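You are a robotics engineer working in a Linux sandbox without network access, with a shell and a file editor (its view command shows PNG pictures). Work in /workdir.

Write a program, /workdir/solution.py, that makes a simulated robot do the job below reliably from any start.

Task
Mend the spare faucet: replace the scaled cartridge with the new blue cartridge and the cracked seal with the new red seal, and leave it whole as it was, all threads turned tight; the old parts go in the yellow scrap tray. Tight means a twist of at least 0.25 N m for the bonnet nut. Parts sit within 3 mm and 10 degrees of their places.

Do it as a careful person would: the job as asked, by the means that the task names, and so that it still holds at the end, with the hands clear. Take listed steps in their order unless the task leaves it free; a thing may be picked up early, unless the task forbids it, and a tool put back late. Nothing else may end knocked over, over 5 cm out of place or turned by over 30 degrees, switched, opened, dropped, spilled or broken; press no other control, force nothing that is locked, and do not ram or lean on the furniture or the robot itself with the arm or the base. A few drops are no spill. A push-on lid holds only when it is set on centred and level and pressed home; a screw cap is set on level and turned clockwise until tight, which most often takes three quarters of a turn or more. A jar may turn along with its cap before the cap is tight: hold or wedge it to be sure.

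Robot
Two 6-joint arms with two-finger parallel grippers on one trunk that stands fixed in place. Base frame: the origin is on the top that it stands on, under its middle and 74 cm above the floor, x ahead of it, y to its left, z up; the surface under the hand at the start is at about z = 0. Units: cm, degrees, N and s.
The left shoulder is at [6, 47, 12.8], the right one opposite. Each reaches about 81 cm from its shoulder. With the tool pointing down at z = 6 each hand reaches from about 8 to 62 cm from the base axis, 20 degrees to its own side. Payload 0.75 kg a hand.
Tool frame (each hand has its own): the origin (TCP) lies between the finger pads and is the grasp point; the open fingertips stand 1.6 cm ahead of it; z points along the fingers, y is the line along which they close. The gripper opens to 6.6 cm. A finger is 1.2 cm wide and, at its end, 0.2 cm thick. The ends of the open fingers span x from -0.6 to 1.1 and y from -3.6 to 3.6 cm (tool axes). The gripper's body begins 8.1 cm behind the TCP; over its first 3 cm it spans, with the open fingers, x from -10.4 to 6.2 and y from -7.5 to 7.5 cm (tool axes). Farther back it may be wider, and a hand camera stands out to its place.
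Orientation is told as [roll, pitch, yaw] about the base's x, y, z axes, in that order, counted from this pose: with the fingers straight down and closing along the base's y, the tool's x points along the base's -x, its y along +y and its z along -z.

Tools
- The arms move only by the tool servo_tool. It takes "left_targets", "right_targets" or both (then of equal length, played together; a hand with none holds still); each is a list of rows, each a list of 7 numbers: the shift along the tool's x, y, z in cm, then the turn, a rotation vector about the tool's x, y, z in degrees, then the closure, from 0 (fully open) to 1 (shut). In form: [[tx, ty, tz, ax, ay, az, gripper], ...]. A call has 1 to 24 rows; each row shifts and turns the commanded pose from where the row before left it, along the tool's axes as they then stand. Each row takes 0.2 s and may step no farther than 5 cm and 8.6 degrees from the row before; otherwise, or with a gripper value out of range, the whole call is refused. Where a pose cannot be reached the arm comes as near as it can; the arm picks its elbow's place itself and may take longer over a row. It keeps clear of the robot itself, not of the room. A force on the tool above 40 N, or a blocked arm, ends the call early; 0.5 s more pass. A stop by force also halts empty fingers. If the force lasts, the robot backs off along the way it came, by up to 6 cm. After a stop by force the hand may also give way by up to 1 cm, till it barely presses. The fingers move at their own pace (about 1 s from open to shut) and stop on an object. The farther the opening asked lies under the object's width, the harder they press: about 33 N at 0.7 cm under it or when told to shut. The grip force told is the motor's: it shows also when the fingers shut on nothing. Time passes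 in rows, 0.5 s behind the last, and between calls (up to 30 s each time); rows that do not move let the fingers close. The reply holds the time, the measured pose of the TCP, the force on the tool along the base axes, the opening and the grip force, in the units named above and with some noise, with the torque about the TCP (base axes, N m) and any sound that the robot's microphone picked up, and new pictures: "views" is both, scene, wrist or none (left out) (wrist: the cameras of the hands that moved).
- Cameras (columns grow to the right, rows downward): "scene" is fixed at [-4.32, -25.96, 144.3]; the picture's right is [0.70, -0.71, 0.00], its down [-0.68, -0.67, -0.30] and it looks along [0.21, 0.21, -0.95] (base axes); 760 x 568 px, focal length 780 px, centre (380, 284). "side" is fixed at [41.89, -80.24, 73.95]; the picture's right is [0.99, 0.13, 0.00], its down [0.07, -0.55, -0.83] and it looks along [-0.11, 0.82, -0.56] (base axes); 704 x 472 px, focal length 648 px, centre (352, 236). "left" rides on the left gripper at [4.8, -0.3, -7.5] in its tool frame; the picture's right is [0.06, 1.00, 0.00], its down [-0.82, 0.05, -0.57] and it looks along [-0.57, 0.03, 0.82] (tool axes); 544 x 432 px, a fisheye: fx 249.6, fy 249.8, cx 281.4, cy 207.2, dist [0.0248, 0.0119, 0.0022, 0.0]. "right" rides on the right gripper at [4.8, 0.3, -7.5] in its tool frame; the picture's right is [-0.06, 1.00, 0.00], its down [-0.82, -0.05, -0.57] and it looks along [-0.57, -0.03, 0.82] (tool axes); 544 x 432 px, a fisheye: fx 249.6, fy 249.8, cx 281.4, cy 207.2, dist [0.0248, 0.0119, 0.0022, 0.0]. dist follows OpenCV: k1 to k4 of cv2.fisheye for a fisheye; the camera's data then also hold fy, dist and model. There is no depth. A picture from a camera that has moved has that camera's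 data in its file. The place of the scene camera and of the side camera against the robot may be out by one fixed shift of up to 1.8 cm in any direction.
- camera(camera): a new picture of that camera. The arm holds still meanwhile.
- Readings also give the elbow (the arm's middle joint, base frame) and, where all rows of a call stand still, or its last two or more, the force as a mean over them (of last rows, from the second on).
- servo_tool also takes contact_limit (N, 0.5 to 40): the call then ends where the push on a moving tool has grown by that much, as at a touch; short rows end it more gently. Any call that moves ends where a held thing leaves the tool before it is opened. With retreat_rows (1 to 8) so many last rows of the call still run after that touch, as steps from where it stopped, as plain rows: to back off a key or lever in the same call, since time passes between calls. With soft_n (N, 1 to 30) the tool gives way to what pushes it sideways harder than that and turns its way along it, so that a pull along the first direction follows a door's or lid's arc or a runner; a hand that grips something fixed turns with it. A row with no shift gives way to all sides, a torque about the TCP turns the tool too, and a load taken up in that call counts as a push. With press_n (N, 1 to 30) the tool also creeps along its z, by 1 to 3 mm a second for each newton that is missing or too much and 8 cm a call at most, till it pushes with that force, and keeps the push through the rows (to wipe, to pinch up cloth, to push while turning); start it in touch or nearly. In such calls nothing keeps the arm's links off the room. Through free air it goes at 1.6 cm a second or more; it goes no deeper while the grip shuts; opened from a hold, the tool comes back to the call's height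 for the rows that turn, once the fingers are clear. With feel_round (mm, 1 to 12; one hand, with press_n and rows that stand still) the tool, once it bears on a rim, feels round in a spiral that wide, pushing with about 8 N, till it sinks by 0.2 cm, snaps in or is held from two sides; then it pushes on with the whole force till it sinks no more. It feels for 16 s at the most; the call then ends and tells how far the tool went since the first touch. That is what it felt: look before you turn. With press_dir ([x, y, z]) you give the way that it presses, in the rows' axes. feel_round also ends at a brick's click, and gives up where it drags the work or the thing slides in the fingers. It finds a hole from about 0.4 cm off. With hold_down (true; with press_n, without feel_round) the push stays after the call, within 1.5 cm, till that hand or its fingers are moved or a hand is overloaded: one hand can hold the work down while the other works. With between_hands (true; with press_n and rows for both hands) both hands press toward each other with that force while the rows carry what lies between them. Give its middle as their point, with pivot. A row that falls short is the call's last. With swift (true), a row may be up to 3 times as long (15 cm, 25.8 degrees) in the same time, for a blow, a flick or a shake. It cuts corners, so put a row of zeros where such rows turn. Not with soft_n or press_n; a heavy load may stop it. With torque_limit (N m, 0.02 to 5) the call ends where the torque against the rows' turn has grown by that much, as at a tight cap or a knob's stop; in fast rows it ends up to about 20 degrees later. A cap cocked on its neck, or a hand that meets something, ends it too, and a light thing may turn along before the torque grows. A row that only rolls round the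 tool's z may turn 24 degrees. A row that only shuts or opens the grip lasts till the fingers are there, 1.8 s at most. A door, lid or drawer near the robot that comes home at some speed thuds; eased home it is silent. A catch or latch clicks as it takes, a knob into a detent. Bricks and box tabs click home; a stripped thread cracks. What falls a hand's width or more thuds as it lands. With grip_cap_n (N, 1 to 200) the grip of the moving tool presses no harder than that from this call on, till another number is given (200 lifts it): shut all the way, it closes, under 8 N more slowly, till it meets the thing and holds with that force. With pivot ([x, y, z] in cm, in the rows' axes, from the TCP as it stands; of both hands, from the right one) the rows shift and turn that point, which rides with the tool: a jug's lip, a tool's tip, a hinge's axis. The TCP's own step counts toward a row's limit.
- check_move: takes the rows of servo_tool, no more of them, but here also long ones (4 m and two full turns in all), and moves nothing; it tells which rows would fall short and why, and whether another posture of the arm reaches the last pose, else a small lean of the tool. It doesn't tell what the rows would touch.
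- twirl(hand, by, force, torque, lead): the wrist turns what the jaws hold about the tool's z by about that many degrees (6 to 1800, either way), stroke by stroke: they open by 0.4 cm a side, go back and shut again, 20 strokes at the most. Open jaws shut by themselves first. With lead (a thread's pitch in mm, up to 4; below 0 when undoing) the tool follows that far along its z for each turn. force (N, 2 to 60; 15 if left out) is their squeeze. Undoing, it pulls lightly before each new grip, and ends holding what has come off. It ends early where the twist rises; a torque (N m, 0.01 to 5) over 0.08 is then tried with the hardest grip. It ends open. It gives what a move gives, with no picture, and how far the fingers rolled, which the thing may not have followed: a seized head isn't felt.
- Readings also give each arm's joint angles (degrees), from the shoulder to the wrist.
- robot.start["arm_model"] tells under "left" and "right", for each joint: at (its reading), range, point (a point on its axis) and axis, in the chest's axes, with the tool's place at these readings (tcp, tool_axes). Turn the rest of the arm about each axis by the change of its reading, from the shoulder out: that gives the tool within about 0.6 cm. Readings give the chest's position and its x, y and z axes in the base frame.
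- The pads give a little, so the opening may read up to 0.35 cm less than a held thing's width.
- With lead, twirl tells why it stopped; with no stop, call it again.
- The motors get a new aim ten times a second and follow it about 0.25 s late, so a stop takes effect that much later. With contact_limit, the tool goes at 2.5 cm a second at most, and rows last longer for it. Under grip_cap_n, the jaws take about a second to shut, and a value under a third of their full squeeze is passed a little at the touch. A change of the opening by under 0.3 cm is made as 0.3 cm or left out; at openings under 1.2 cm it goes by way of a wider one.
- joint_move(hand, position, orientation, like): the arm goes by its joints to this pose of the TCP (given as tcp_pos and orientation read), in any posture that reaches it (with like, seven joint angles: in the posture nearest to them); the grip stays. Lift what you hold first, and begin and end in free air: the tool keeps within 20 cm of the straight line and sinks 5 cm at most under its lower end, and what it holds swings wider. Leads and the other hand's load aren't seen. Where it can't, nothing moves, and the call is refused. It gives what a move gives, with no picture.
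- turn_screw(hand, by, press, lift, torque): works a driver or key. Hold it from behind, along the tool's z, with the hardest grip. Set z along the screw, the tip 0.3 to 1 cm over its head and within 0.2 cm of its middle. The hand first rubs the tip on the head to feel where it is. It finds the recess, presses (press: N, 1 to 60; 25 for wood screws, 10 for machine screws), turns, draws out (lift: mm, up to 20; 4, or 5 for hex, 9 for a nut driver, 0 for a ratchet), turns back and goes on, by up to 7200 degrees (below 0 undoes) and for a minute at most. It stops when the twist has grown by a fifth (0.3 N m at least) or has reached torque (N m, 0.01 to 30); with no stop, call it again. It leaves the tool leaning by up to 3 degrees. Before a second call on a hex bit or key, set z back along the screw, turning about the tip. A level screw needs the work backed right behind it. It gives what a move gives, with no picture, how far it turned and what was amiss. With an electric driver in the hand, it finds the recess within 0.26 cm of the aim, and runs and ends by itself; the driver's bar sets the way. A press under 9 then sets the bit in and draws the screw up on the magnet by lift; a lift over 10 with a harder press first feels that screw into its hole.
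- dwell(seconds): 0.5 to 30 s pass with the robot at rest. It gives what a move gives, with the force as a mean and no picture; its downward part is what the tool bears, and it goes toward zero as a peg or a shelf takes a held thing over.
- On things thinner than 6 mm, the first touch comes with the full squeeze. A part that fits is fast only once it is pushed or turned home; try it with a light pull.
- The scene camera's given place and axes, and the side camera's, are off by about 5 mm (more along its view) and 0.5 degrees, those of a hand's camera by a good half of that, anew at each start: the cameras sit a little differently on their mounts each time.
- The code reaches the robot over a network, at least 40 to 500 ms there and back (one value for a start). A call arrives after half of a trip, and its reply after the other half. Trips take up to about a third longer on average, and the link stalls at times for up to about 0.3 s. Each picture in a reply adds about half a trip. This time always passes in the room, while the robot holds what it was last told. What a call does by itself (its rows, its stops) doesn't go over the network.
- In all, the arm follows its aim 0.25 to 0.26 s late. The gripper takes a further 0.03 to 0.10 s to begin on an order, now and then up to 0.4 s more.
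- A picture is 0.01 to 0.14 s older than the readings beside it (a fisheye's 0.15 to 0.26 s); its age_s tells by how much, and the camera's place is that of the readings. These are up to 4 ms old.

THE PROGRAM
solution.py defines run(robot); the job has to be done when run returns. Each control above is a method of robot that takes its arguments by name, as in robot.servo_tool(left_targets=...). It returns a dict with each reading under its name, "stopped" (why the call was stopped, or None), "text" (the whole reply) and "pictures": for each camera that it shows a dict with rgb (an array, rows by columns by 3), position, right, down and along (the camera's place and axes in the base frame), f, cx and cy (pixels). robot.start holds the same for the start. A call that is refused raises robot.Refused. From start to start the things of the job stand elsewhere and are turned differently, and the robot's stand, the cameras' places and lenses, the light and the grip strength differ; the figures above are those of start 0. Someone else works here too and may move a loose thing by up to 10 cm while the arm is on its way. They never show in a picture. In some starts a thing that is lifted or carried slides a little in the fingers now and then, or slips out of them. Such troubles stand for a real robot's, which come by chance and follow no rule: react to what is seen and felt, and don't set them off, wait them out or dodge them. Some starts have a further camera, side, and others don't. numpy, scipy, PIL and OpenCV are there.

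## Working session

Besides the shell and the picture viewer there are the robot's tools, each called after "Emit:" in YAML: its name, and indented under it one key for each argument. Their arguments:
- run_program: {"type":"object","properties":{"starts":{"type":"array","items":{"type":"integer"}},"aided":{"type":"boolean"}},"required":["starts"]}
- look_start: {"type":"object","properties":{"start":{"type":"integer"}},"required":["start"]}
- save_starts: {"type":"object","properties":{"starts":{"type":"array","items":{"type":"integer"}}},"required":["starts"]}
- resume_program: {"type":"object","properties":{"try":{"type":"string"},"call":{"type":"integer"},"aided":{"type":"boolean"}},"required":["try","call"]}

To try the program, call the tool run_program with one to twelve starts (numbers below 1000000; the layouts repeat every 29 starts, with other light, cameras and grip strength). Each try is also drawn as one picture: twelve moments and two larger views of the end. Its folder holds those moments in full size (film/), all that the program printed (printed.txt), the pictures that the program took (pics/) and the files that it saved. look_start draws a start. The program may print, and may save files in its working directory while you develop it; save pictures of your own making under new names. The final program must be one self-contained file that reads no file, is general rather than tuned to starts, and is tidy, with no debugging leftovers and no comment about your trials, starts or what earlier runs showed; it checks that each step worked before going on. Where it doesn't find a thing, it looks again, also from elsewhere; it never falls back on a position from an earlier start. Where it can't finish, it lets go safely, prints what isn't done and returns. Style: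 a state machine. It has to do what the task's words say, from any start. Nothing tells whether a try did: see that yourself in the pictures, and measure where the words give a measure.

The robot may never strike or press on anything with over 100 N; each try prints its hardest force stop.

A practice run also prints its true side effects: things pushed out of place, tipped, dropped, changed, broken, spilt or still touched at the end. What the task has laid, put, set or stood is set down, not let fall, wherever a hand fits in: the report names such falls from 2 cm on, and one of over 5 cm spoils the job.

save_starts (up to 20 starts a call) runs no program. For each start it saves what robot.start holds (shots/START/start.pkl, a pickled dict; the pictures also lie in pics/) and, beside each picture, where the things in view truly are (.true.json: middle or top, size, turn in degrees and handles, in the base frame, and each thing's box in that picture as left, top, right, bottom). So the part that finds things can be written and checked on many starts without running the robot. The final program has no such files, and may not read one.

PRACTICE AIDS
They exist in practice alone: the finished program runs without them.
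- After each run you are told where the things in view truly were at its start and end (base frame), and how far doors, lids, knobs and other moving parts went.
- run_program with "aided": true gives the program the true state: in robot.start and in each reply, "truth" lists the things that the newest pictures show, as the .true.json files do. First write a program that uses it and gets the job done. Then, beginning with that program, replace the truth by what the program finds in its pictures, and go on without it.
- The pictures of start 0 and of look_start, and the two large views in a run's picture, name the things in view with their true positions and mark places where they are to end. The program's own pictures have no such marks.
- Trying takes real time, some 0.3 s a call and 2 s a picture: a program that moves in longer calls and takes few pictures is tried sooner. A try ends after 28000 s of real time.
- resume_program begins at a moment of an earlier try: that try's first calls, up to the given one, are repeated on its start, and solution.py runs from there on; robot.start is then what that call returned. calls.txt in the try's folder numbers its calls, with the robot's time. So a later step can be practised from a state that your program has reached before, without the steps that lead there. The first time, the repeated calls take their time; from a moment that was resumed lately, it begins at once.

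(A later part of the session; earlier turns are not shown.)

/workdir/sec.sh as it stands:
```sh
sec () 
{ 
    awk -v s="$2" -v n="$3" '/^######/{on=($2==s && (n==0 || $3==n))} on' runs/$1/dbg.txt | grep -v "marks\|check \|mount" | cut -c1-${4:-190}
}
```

```bash
cd /workdir && cat src/b_solids.py && cat fake.py
```

```text
# ---------------------------------------------------------------- solids and their edges

class Solid:
    """A rigid shape. Each row of `edges` is a point, its tangent, the normals of the two faces that meet
    there and 1 for a crease; `bulk` holds tests that tell which points lie inside."""

    def __init__(self, edges=np.zeros((0, 13)), bulk=()):
        self.edges, self.bulk = edges, list(bulk)

    def __add__(self, other):
        return Solid(np.vstack([self.edges, other.edges]), self.bulk + other.bulk)

    def moved(self, pose):
        edges = self.edges.copy()
        edges[:, :12] = (edges[:, :12].reshape(-1, 3) @ pose.R.T).reshape(-1, 12)
        edges[:, :3] += pose.p
        return Solid(edges, [lambda X, test=test: test(pose.local(X)) for test in self.bulk])

    def hides(self, points, eye):
        ray = (eye - points)[:, None]
        X = points[:, None] + np.hstack([unit(ray) * (0.12 * 1.33 ** np.arange(12))[:, None], ray * np.linspace(0.2, 0.8, 10)[:, None]])
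        return np.any([np.zeros(len(X), bool)] + [test(X).any(1) for test in self.bulk], 0)

    def outline(self, eye):
        """The rows of `edges` that show from `eye`."""
        ray = eye - self.edges[:, :3]
        one, other = (ray * self.edges[:, 6:9]).sum(1) > 0, (ray * self.edges[:, 9:12]).sum(1) > 0
        rows = self.edges[(one != other) | (one & (self.edges[:, 12] > 0))]
        return rows[~self.hides(rows[:, :3], eye)]


def turned(*profile, spacing=0.2, bore=0.0):
    """A solid about z, open below to the radius `bore`. The profile runs up the outside and in over the top:
    (radius, height, crease)."""
    r, z, crease = np.array(profile, float).T
    faces = np.vstack([[0, -1], unit(np.c_[np.diff(z), -np.diff(r)])])
    angle = np.arange(48) * np.pi / 24

    def ring(radial, axial, by=0.0):
        return np.c_[radial * np.cos(angle + by), radial * np.sin(angle + by), np.full(48, axial)]

    rows = [np.c_[ring(bore, z[0]), ring(1, 0, np.pi / 2), ring(0, -1), ring(0, -1), np.ones(48)]] if bore else []
    for k in range(len(r) - 1):
        rim = np.c_[ring(r[k], z[k]), ring(1, 0, np.pi / 2), ring(*faces[k]), ring(*faces[k + 1]), np.full(48, crease[k])]
        rows.append(rim[::1 if r[k] > 1.15 else 2])
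        count = round((z[k + 1] - z[k]) / spacing) if r[k + 1] > 0 else 0
        for t in (np.arange(count) + 0.5) / max(count, 1):
            rows.append(np.c_[ring(r[k] + t * (r[k + 1] - r[k]), z[k] + t * (z[k + 1] - z[k])),
                              ring(-faces[k + 1, 1], faces[k + 1, 0]), ring(*faces[k + 1], -np.pi / 48),
                              ring(*faces[k + 1], np.pi / 48), np.zeros(48)])
    top = z.argmax() + 1
    return Solid(np.vstack(rows), [lambda X: level_length(X) < np.interp(X[..., 2], z[:top], r[:top], 0, 0) - 0.04])


def block(x0, x1, y0, y1, z0, z1, spacing=0.2):
    middle, half = vec(x0 + x1, y0 + y1, z0 + z1) / 2, vec(x1 - x0, y1 - y0, z1 - z0) / 2
    axes, rows = np.eye(3), []
    for k in range(3):
        count = max(round(2 * half[k] / spacing), 1)
        for t in (2 * np.arange(count) + 1) / count - 1:
            rows += [[*middle + half * (t * axes[k] + a + b), *axes[k], *a, *b, 1]
                     for a in (axes[k - 1], -axes[k - 1]) for b in (axes[k - 2], -axes[k - 2])]
    return Solid(np.array(rows), [lambda X: (np.abs(X - middle) < half - 0.04).all(-1)])


def doubt_of(shift, turn, arm=np.zeros(3)):
    """The square root of a pose's covariance: it may be off by these cm and degrees, and it turns
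    about a point from which `arm` leads to its origin."""
    root = np.diag(np.r_[shift, np.radians(turn)])
    root[:3, 3:] = np.cross(root[3:, 3:], arm).T
    return root


def seen_edges(view, solid, pose, cover):
    """The solid's edge points that show in the view, counted from its origin, and their tangents."""
    rows = solid.outline(pose.local(view.pose.p))
    points = pose.place(rows[:, :3])
    clear = (sample(view.clear, view.project(points)) > 0.5) & ~cover.hides(points, view.pose.p)
    return points[clear] - pose.p, rows[clear, 3:6] @ pose.R.T


DRAWS = np.vstack([np.zeros(6), np.random.RandomState(0).randn(3000, 6)])


def scan_solid(view, solid, pose, doubt, cover=Solid(), count=2000):
    """Tries poses within the doubt; returns the one whose edges best run along the picture's, and how well."""
    points, tangents = seen_edges(view, solid, pose, cover)
    if len(points) < 20:
        return pose, 0.0
    pick = np.linspace(0, len(points) - 1, min(len(points), 140)).astype(int)
    uv, slope = view.slope(pose.p + points[pick])
    along = unit(np.einsum("nij,nj->ni", slope, tangents[pick]))
    across = np.c_[along[:, 1] ** 2 - along[:, 0] ** 2, -2 * along[:, 0] * along[:, 1]]
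    slope = np.concatenate([slope, np.cross(points[pick, None], slope)], -1).reshape(-1, 6) @ doubt
    draws = 1.2 * DRAWS[:count]
    for narrow in (0.3, 0.1, 0.0):
        moved = uv + (draws @ slope.T).reshape(len(draws), -1, 2)
        score = np.einsum("knc,nc->k", sample(view.grain, moved), across) / (len(pick) + 10)
        best = np.argsort(0.004 * (draws ** 2).sum(1) - score)[:count // 100]
        draws = (draws[best, None] + narrow * DRAWS[:30]).reshape(-1, 6)
    return pose.changed(doubt @ draws[0]), float(score[best[0]])


def fit_solid(view, solid, pose, doubt, cover=Solid(), start=None):
    """The pose near the given one at which the solid's edges fit best, and the share of them that is seen there."""
    given, prior = pose, np.linalg.inv(doubt @ doubt.T)
    pose = start or scan_solid(view, solid, pose, doubt, cover)[0]
    for reach in (3.5, 2.5, 1.8, 1.5):
        points, tangents = seen_edges(view, solid, pose, cover)
        if len(points) < 20:
            return given, 0.0
        uv, normal, gain = view.edge_frame(points + pose.p, tangents, np.cross(tangents, view.pose.p - pose.p))
        steps = np.arange(-reach - 1.5, reach + 1.6, 0.5)
        colour = profiles(view.crisp, uv, normal, steps)
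        rise = np.linalg.norm(colour[:, 2:] - colour[:, :-2], axis=-1)
        left, here, right = rise[:, :-2], rise[:, 1:-1], rise[:, 2:]
        peaks = (here >= left) * (here > right) * here / (here + 3 * view.noise)
        best = np.arange(len(uv)), (peaks * np.exp(-0.5 * (steps[2:-2] / reach) ** 2)).argmax(1)
        found = steps[2:-2][best[1]] + 0.25 * np.clip((right - left)[best] / ((2 * here - left - right)[best] + 1e-6), -1, 1)
        trust = np.clip(2.5 * peaks[best] - 0.6, 0, 1)
        J, change, step = np.c_[gain, np.cross(points, gain)], pose.change_from(given), np.zeros(6)
        for _ in range(4):
            miss = found - J @ step
            weight = 0.3 * trust / (1 + (miss / (0.6 * reach)) ** 2) ** 2
            step = np.linalg.solve(J.T @ (J * weight[:, None]) + prior, J.T @ (weight * found) - prior @ change)
        pose = pose.changed(step)
    return pose, float((trust * (np.abs(miss) < 0.8)).sum() / (len(miss) + 10))


# Each shape stands on its origin. The cartridge's lug points along x, the spout and the lever's handle against it.
NUT = turned((2.27, 0, 1), (2.27, 2.7, 1), (1.14, 2.7, 1), (1.14, 0, 0), bore=1.93)
DOME = turned((2.64, 0, 1), (2.64, 3.42, 0), (1.81, 4.21, 0), (1.24, 4.21, 1), (1.24, 0, 0), bore=2.4)
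SEAL = turned((1.51, 0, 1), (1.51, 0.4, 1), (1.03, 0.4, 1), (1.03, 0, 0))
LEVER = turned((1.48, 0, 1), (1.48, 2.1, 0), (1.21, 2.4, 1), (0, 2.4, 0)) + block(-7.8, -0.9, -0.9, 0.9, 1.54, 2.17)
CARTRIDGE = (turned((1.51, 0, 1), (1.51, 3.79, 1), (0, 3.79, 0)) + turned((0.96, 3.79, 1), (0.96, 4.93, 1), (0, 4.93, 0))
             + block(-0.45, 0.45, -0.45, 0.45, 4.93, 7.5, spacing=0.11))
LUG = block(1.4, 1.81, -0.28, 0.28, 2.05, 3.04, spacing=0.1)
BODY = (turned((3.39, 3.7, 1), (3.39, 4.0, 1), (0, 4.0, 0)) + turned((2.64, 4.0, 1), (2.64, 9.89, 1), (0, 9.89, 0))
        + turned((1.86, 9.89, 1), (1.86, 11.27, 1), (1.56, 11.27, 1), (1.56, 0, 0))
        + turned((1.15, 2.0, 0), (1.15, 9.02, 1), (0, 9.02, 0)).moved(Pose(vec(0, 0, 6.56), rot_y(-79.2))))
TRAY = block(-4.9, 4.9, -6.37, 6.37, 0, 2.5)
"""Kinematic stand-in with perfect sight, for dry runs: catches crashes, unreachable poses, lack of room, bad rows."""
import numpy as np, os, sys, json, importlib.util, io, time, traceback
from scipy.spatial.transform import Rotation as Rot
import data
class Refused(Exception): pass
class Fake:
    Refused=Refused
    def __init__(s,i,L,seed=None):
        s.L=L; s.start=data.start(i); T=data.truth(i); s.F=data.F(i); s.notes=[]
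        s.kin={h:L.Kinematics(s.start,h) for h in ('left','right')}; s.q={h:s.kin[h].home.copy() for h in s.kin}
        s.c={h:s.kin[h].forward(s.q[h])[0] for h in s.kin}; s.w={h:6.6 for h in s.kin}; s.t=0; s.n=0; s.pics=0
        s.b=b=L.Bench(); b.tray.where,b.tray.pose='loose',L.upright(8,20.5,.87); b.seal.where,b.seal.pose='loose',L.upright(-4,-24,1.7)
        c=[t for n,t in T.items() if 'blue cart' in n][0]; p=np.array(c['centre'])-s.F; s.rng=np.random.RandomState(seed or 0); s.seed=seed
        b.cartridge.where='loose'
        yaw=c['yaw']+90 if seed is None else s.rng.uniform(0,360)
        b.cartridge.pose=L.upright(p[0],p[1],c['foot_top_z'][0],yaw) if c['tilt']<5 else L.Pose(p+[3.75,0,0],L.rot_z(180)@L.rot_y(90)@L.rot_z(70))
        s.held={h:None for h in s.kin}; s.turns=0.; s.heard=''; s.takes=0; s.drop=((seed//10)%100,seed%10) if (seed or 0)>=1000 else None
    def tool(s,h): return s.kin[h].forward(s.q[h])[0].plus(-s.F)
    def world(s,part):
        if part.where=='hand': return s.tool([h for h in s.held if s.held[h] is part][0])@part.pose
        return s.b.pose_of(part)
    def twin(s,part): return [p for p in s.b.parts if p.name==part.name][0]
    def rep(s,views=None,stopped=None):
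        r=dict(s.start); r['t']=round(s.t,1); r['text']=s.heard; s.heard=''; r['stopped']=stopped; s.n+=1
        for h in s.kin:
            p,R=s.kin[h].forward(s.q[h])[0]; r[h+'_tcp_pos']=list(p); r[h+'_orientation']=list(Rot.from_matrix(R@np.diag([-1,1,-1])).as_euler('xyz',degrees=True))
            r[h+'_joint angles']=list(np.degrees(np.insert(s.q[h],2,0))); r[h+'_width']=s.w[h]
        s.pics+=bool(views); return r
    def say(s,*a):
        a=' '.join(str(x) for x in a)
        if not s.notes or s.notes[-1][:22]!=a[:22]: s.notes.append(a); s.L.dbg('!!!',a)
    def lands(s,part):
        if part.where=='loose' and min(abs(part.pose.tilt-t) for t in (0,11,90,180))>4: s.say('TILTED',part.name,part.pose.tilt)
        if part.where=='loose': part.pose=part.pose.plus((s.floor(part,part.pose)-part.pose.place(part.solid.edges[:,:3])[:,2].min())*s.L.UP)
    def floor(s,part,pose):
        if np.hypot(*pose.p[:2])<1.5: return 10.9 if part is s.b.nut else part.seat
        return s.b.ground(pose.place(part.middle),part)
    def servo_tool(s,left_targets=None,right_targets=None,views=None,**k):
        L,b=s.L,s.b; h,rows=('left',left_targets) if left_targets else ('right',right_targets); stopped=None
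        assert 1<=len(rows)<=24; json.dumps([rows,k])
        if k.get('press_n',0)>20: s.heard='heard: snap'
        for r in rows:
            assert np.linalg.norm(r[:3])<=5 and np.linalg.norm(r[3:6])<=(24 if r[3]==r[4]==0 else 8.6) and 0<=r[6]<=1,r
            s.c[h]=goal=s.c[h]@L.Pose(np.array(r[:3]),L.rot(np.radians(r[3:6]))); part=s.held[h]; s.t+=.2
            if part and r[6]<.99:
                pose=s.world(part); s.held[h]=None; on=np.hypot(*pose.p[:2])<1; low=pose.place(part.points)[:,2].min()-s.floor(part,pose)
                if low>.4: s.say('dropped',part.name,low)
                if on and part.symmetry and abs(L.wrap(pose.yaw))>8: s.say('WRONG YAW',part.name,pose.yaw)
                part.where,part.pose=('faucet',L.upright(z=pose.p[2])) if on else ('loose',pose); s.lands(part); part=None
            if part is b.nut and np.hypot(*s.world(part).p[:2])<1 and s.world(part).p[2]<11 and abs(r[5])>.5 and r[3]==0:
                s.turns=min(s.turns-r[5]/360,4.4)
                if s.turns<0 and 'torque_limit' in k: s.turns=0; stopped='torque'; s.c[h]=s.kin[h].forward(s.q[h])[0]; break
                part.pose=(s.tool(h).inverse()@s.world(part).at_height(10.3+s.turns*.6/4.4))
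            elif part:
                pose=goal.plus(-s.F)@part.pose; low=pose.place(part.points)[:,2].min()-s.floor(part,pose)
                if part is b.nut and s.turns<4.39: goal=goal.at_height(s.tool(h).p[2])
                elif low<0: goal=goal.plus(-low*L.UP)
            s.q[h],m=s.kin[h].inverse(goal,s.q[h]); lim=s.kin[h].limits
            if m>0.5 or s.q[h][0]>np.radians(76) or (s.q[h]<lim[:,0]).any() or (s.q[h]>lim[:,1]).any(): s.say('short',h,round(m,2),(goal.p-s.F).round(1),np.degrees(s.q[h]).round())
            if abs(np.degrees(s.q[h][4]))<7: s.say('singular',h,(goal.p-s.F).round(1),np.degrees(s.q[h]).round())
            t=s.tool(h)
            if not part:
                s.w[h]=6.6*(1-r[6])
                if r[6]>.99 or 'grip_cap_n' in k and k['grip_cap_n']<20:
                    best=[]
                    for p in b.parts[:-1]:
                        if p.where in('faucet','loose'):
                            x,y,z=t.local(b.pose_of(p).place(p.solid.edges[:,:3])).T; m=(z<1.62)&(z>-1.1)&(x>-.16-.2*(1.62-z))&(x<.876+.075*(1.62-z))&(abs(y)<3.3)
                            if m.sum()>2: best.append((round(np.ptp(y[m]),2),-b.parts.index(p),p))
                    if best and r[6]<.99: s.w[h]=max(s.w[h],max(best)[0]-.06)
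                    elif best: w,_,p=max(best); p.pose,p.where=t.inverse()@b.pose_of(p),'hand'; s.held[h]=p; s.w[h]=w-.06; s.takes+=1
            elif s.drop and s.takes==s.drop[0] and s.world(part).p[2]>5 and np.hypot(*s.world(part).p[:2])>9:
                st=part.stances(); st=st[s.drop[1]%len(st)]; c=s.world(part).p; things=b.obstacles()
                for _ in range(300):
                    q=c+s.rng.uniform(-9,9,3); pose=L.upright(q[0],q[1],b.ground(q),s.rng.uniform(0,360))@st
                    if np.linalg.norm(pose.place(part.points)[:,None,:2]-things[:,:2],axis=-1).min()>1 and not L.inside(L.SLAB,q,-2): break
                part.where,part.pose=('loose',pose); s.held[h]=None; s.w[h]=0; s.drop=None; s.say('SLIP',part.name,pose.p.round(),round(pose.tilt)); s.c[h]=s.kin[h].forward(s.q[h])[0]; stopped='left the tool'; break
            for p in b.at('loose')+b.at('faucet')+[None]:
                pts=b.pose_of(p).place(p.points) if p else np.vstack([L.BODY.edges[::29,:3],L.SLAB_RIM[0]])
                near=np.abs(t.local(pts)[:,1])<s.w[h]/2+.25; near&=t.local(pts)[:,2]>-5
                if (~near).any() and L.clearance(t,s.w[h],pts[~near])<.01 and not (p and p.where=='faucet' and np.hypot(*t.p[:2])<1.5): s.say('hand hits',p.name if p else 'body',t.p.round(1))
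                if part and np.hypot(*s.world(part).p[:2])>.6 and np.linalg.norm(s.world(part).place(part.points)[:,None]-pts,axis=-1).min()<.3 and not (p is b.tray and b.in_tray(s.world(part).p,1.5)): s.say('load hits',p.name if p else 'body',t.p.round(1))
            if (t.place(L.HAND_BODY)@[1,0,-.35]).max()>19.5: s.say('leaflet',t.p.round(1),(t.place(L.HAND_BODY)@[1,0,-.35]).max())
            if t.place(np.vstack([L.HAND_CORNERS,L.FINGERTIPS*[1,.5,1]]))[:,2].min()<-.1: s.say('floor',t.p.round(1))
        s.t+=0.6+.2*bool(views); return s.rep(views,stopped)
    def camera(s,camera): s.t+=0.3; return s.rep(True)
    def check_move(s,**k):
        s.t+=.2; rows=list(k.values())[0]; assert len(rows)<=24; return dict(text='fine')
def load(i,seed):
    sp=importlib.util.spec_from_file_location('sol',os.environ.get('SOL','/workdir/solution.py')); L=importlib.util.module_from_spec(sp); sp.loader.exec_module(L)
    L.Arm.FRICTION=np.zeros(6)+1e-4; L.dump=lambda r:None; f=Fake(i,L,seed); L.START=1; B=L.Bench
    class V:
        def __init__(s,p=None): s.pose=L.upright(); s.marks=np.ones(3)*50
        def posed(s,p): return s
    L.View=V; L.find_board=lambda v:(L.upright(*f.F),.9); L.Arm.look=lambda s,p=None:V(); L.logged=lambda *a:None
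    B.sight_faucet=lambda s,v,c=None:True
    def loose(s,v,part,slack=.5):
        t=f.twin(part); w=f.world(t)
        if np.linalg.norm(w.p-part.pose.p)>1.5: return False
        part.pose=part.pose.plus(w.p-part.pose.p); return True
    B.sight_loose=loose
    def held(s,v,arm): arm.held.pose=L.Pose(f.twin(arm.held).pose.p,arm.held.pose.R)
    B.sight_held=lambda s,v,arm:held(s,v,arm) or True; B.sight_seal=lambda s,v,part:np.hypot(*f.world(f.twin(part)).p[:2])<1
    B.sight_lug=lambda s,v,pose:.5*round(np.cos(np.radians(pose.yaw-f.world(f.b.cartridge).yaw)))
    B.gauge=lambda s,v,part,*a,**k:(f.world(f.twin(part)).p[2],.6*(np.hypot(*f.world(f.twin(part)).p[:2])<1))
    B.tinted_spots=lambda s,v,part:[f.world(f.twin(part)).place(L.UP*2)]
    def search(s,v,part,c,r):
        w=f.world(f.twin(part)); ok=L.level_length(w.place(part.middle)-c)<r+.5
        return (w@L.upright(yaw=-90*(w.yaw%360//90)) if part.symmetry==90 and w.tilt<5 else w),.6*ok
    B.search=search
    def tray(s,v): s.tray.where,s.tray.pose='loose',f.b.tray.pose; return True
    B.search_tray=tray
    return L,f
def one(a):
    i,seed=(int(a),None) if ':' not in a else [int(x) for x in a.split(':')]
    L,f=load(i,seed); out=io.StringIO(); L.DBG[:]=[out]; t0=time.process_time(); so=sys.stdout; sys.stdout=pr=io.StringIO()
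    L.run(f); sys.stdout=so; open('/tmp/fake_%s.txt'%a,'w').write(out.getvalue())
    park=[l.split('[')[1].split(']')[0].split()[:2]+[l.split('] ')[1].split()[0]] for l in out.getvalue().splitlines() if l.startswith('== down')]
    return '@@ %s t %.0f calls %d pics %d cpu %.0f | %s | %s | %s'%(a,f.t,f.n,f.pics,time.process_time()-t0,' '.join('%.0f,%.0f%s'%(float(x),float(y),h) for x,y,h in park),pr.getvalue().strip().replace('\n',' / ')[-330:].replace('The faucet is mended.','OK'),f.notes[:5] or '')
if __name__=='__main__':
    os.environ['OMP_NUM_THREADS']='1'
    from multiprocessing import Pool
    for r in Pool(min(os.cpu_count(),8)).imap(one,sys.argv[1:]): print(r,flush=True)
```

```bash
cd /workdir && ls runs | tail -40 && cat dev_head.py
```

```text
008_start3
008_start4
008_start6
008_start8
008_start9
009_start0
009_start2
009_start3
009_start4
010_start0
010_start11
010_start13
010_start15
010_start16
010_start18
010_start2
010_start21
010_start28
010_start4
010_start8
010_start9
011_start0
011_start16
011_start18
011_start2
011_start30
011_start35
011_start4
011_start49
011_start52
011_start55
011_start8
011_start9
012_start0
012_start2
012_start30
012_start4
013_start0
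013_start2
013_start4
import pickle, time, traceback, sys, os, builtins  # DEV
LOG, DBG, NCALL, TRUE, FRAME = [], [], [0], {}, [np.zeros(3)]  # DEV
np.set_printoptions(precision=2, suppress=True, linewidth=220)  # DEV
START = int(os.getcwd().split("start")[-1].split("_")[0]) if "runs" in os.getcwd() else 0  # DEV
def dbg(*a):  # DEV
    if not DBG: DBG.append(open("dbg.txt", "w") if "runs" in os.getcwd() else sys.stdout)  # DEV
    builtins.print(*a, file=DBG[0], flush=True)  # DEV
def learn(r):  # DEV
    things = [t for t in r.get("truth") or [] if "centre" in t]  # DEV
    if not TRUE and things: FRAME[0] = np.array([*[t for t in things if t["name"] == "faucet dome"][0]["centre"][:2], 0.0])  # DEV
    for t in TRUE.values(): t["new"] = False  # DEV
    for t in things: TRUE[t["name"]] = dict(t, c=np.array(t["centre"]) - FRAME[0], new=True)  # DEV
def truth_faucet():  # DEV
    b = TRUE.get("spare faucet body")  # DEV
    return "T %s %d" % ((b["c"] + rot_z(b["yaw"] + 90) @ [1.5, 0, 0])[:2], b["yaw"] + 90) if b else ""  # DEV
def truth_part(part):  # DEV
    key = {"new cartridge": "blue cart", "new seal": "red seal"}.get(part.name, part.name)  # DEV
    for n, t in TRUE.items():  # DEV
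        if key in n:  # DEV
            p = t["c"] - rot_z(t["yaw"] + 90) @ [0.15 * ("cart" in n) - 3.15 * ("lever" in n), 0, 0]; p[2] = t["foot_top_z"][0]  # DEV
            return "T%s %s %d/%d" % ("" if t["new"] else "(old)", p, wrap(t["yaw"] + 90), t["tilt"])  # DEV
    return ""  # DEV
def logged(arm, rows, options):  # DEV
    r = arm.reply; NCALL[0] += 1  # DEV
    if r.get("pictures"): learn(r)  # DEV
    LOG.append(("call", arm.side, rows, options, {k: v for k, v in r.items() if k != "pictures"}, tuple(arm.pose())))  # DEV
    text = [l[:170] for l in r["text"].split("\n") if ("out of reach" in l or not l.startswith(("left_", "right_", "chest", "t:", "stops so far", "left joints", "right joints")))]  # DEV
    if text: dbg("   TEXT #%d" % NCALL[0], text)  # DEV
def logged_picture(arm, r):  # DEV
    NCALL[0] += 1; learn(r); return r  # DEV
def logged_look(arm, view, picture):  # DEV
    b = arm.bench  # DEV
    LOG.append(("look", arm.side, picture, dict(n=NCALL[0], t=arm.reply["t"], w=arm.width, camera=tuple(view.pose), mount=tuple(arm.mount), faucet=tuple(b.faucet), marks=view.marks, truth=copy.deepcopy(TRUE), parts={p.name: (p.where, p.pose and tuple(p.pose)) for p in b.parts})))  # DEV
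def note(tag, arm):  # DEV
    pose = arm.pose(); r = arm.reply; s = arm.side  # DEV
    dbg("==", tag, "t", r["t"], "#%d" % NCALL[0], s[0], pose.p, "h%d l%d" % (pose.yaw, 180 - pose.tilt), "w", arm.width, "F", r[s + "_wrist_force"], r[s + "_ft_torque"][2])  # DEV
    LOG.append(("note", tag))  # DEV
def dump(robot):  # DEV
    pickle.dump((robot.start, LOG), open("log.pkl", "wb"))  # DEV
```

```bash
cd /workdir && . ./sec.sh; for r in $(ls -d runs/011_* | xargs -n1 basename); do echo "=== $r"; sec $r fit_seal 1 210 | grep "== hooked\|== drawn\|== lowered\|seal red\|TROUBLE" ; done | cut -c1-230
```

```text
=== 011_start0
TROUBLE fit_seal the new seal has turned in the fingers
=== 011_start16
== hooked t 348.3 #250 r [-0.07  0.04 15.02] h61 l31 w 2.96 F [-0.6, -2.3, -1.2] 0.0
== drawn t 349.4 #251 r [-0.12 -0.2  14.94] h60 l30 w 2.96 F [1.4, -0.2, 0.0] 0.02
== lowered t 356.4 #259 r [ 0.18  0.1  14.36] h58 l30 w 2.92 F [-2.9, -5.8, -2.0] -0.02
  seal red [-0.39 -0.32  0.27] T [ 0.1  0.1 12. ] -175/28
=== 011_start18
== hooked t 449.8 #341 r [-0.16  0.04 15.02] h58 l26 w 2.98 F [-4.6, -7.3, 1.6] 0.0
== drawn t 450.8 #342 r [-0.27 -0.16 15.05] h58 l25 w 2.98 F [-1.6, -4.3, 2.2] -0.02
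== lowered t 454.3 #346 r [-0.01  0.03 14.26] h58 l25 w 2.85 F [-6.3, -8.4, 0.5] 0.01
  seal red [-0.5  -0.47  0.38] T [ 0.   0.1 12.3] -164/27
=== 011_start2
== hooked t 576.5 #458 r [ 0.07 -0.03 14.97] h57 l19 w 2.91 F [-2.8, -4.3, 1.3] -0.02
== drawn t 577.5 #459 r [-0.21 -0.38 14.89] h57 l18 w 2.91 F [-4.5, -5.8, -2.4] 0.03
== lowered t 579.1 #461 r [-0.16 -0.32 14.31] h57 l17 w 2.91 F [-1.7, -3.3, -0.2] 0.01
  seal red [0.47 0.47 0.49] T [ 0.1  0.  12.3] -92/0
=== 011_start30
TROUBLE fit_seal the new seal has turned in the fingers
=== 011_start35
== hooked t 335.5 #274 r [ 0.28  0.02 15.02] h68 l32 w 2.92 F [-5.6, -11.5, -2.4] 0.0
== drawn t 336.5 #275 r [ 0.11 -0.36 14.88] h68 l30 w 2.92 F [-5.4, -12.7, -3.3] -0.03
== lowered t 342.6 #283 r [ 0.19 -0.07 14.45] h68 l30 w 2.92 F [-3.5, -8.2, -1.9] 0.0
  seal red [-0.51 -0.27 -0.16] T [ 0.1  0.1 12.1] -168/26
TROUBLE fit_seal the new seal is not seen round the cartridge
=== 011_start4
TROUBLE fit_seal the new seal has turned in the fingers
=== 011_start49
TROUBLE fit_seal the new seal has turned in the fingers
=== 011_start52
== hooked t 419.8 #350 r [-0.04 -0.16 14.97] h52 l23 w 2.9 F [-4.9, -7.9, -3.5] 0.08
== drawn t 420.9 #351 r [-0.18 -0.34 14.95] h52 l22 w 2.9 F [-0.2, -1.9, -0.4] -0.02
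== lowered t 423.2 #354 r [-0.08 -0.2  14.16] h52 l21 w 2.9 F [-1.9, -1.5, 2.7] 0.0
  seal red [0.46 0.46 0.47] T [ 0.   0.  12.3] -159/0
=== 011_start55
== hooked t 353.8 #278 r [-0.06 -0.15 14.18] h63 l25 w 2.98 F [-1.8, -6.0, 0.3] 0.01
== drawn t 354.8 #279 r [-0.22 -0.47 13.97] h63 l24 w 2.99 F [-0.8, -0.6, -0.7] 0.01
== lowered t 355.6 #280 r [-0.22 -0.45 13.97] h63 l24 w 2.99 F [-1.1, -4.0, 0.7] 0.0
  seal red [0.47 0.48 0.49] T [ 0.1  0.1 12.3] -161/0
=== 011_start8
== hooked t 399.6 #309 r [-0.04  0.09 14.85] h63 l20 w 2.91 F [2.3, 3.0, 5.1] -0.03
== drawn t 400.6 #310 r [-0.11 -0.08 14.83] h63 l20 w 2.91 F [2.6, 2.9, 3.0] 0.0
== lowered t 406.7 #318 r [ 0.11  0.14 14.16] h63 l20 w 2.91 F [-0.9, -1.8, 4.8] -0.02
  seal red [-0.42 -0.36  0.27] T [ 0.1  0.2 12.1] -174/27
=== 011_start9
== hooked t 484.3 #296 r [ 0.08 -0.11 15.04] h63 l26 w 2.89 F [-0.6, 0.6, 1.7] 0.02
== drawn t 485.5 #297 r [-0.03 -0.3  15.05] h63 l25 w 2.89 F [-0.8, 1.3, 1.2] 0.05
== lowered t 493.2 #304 r [ 0.03  0.07 14.33] h63 l24 w 2.89 F [-2.1, -6.5, -1.8] 0.04
  seal red [-0.28 -0.15  0.51] T [ 0.1  0.1 12.2] -175/28
```

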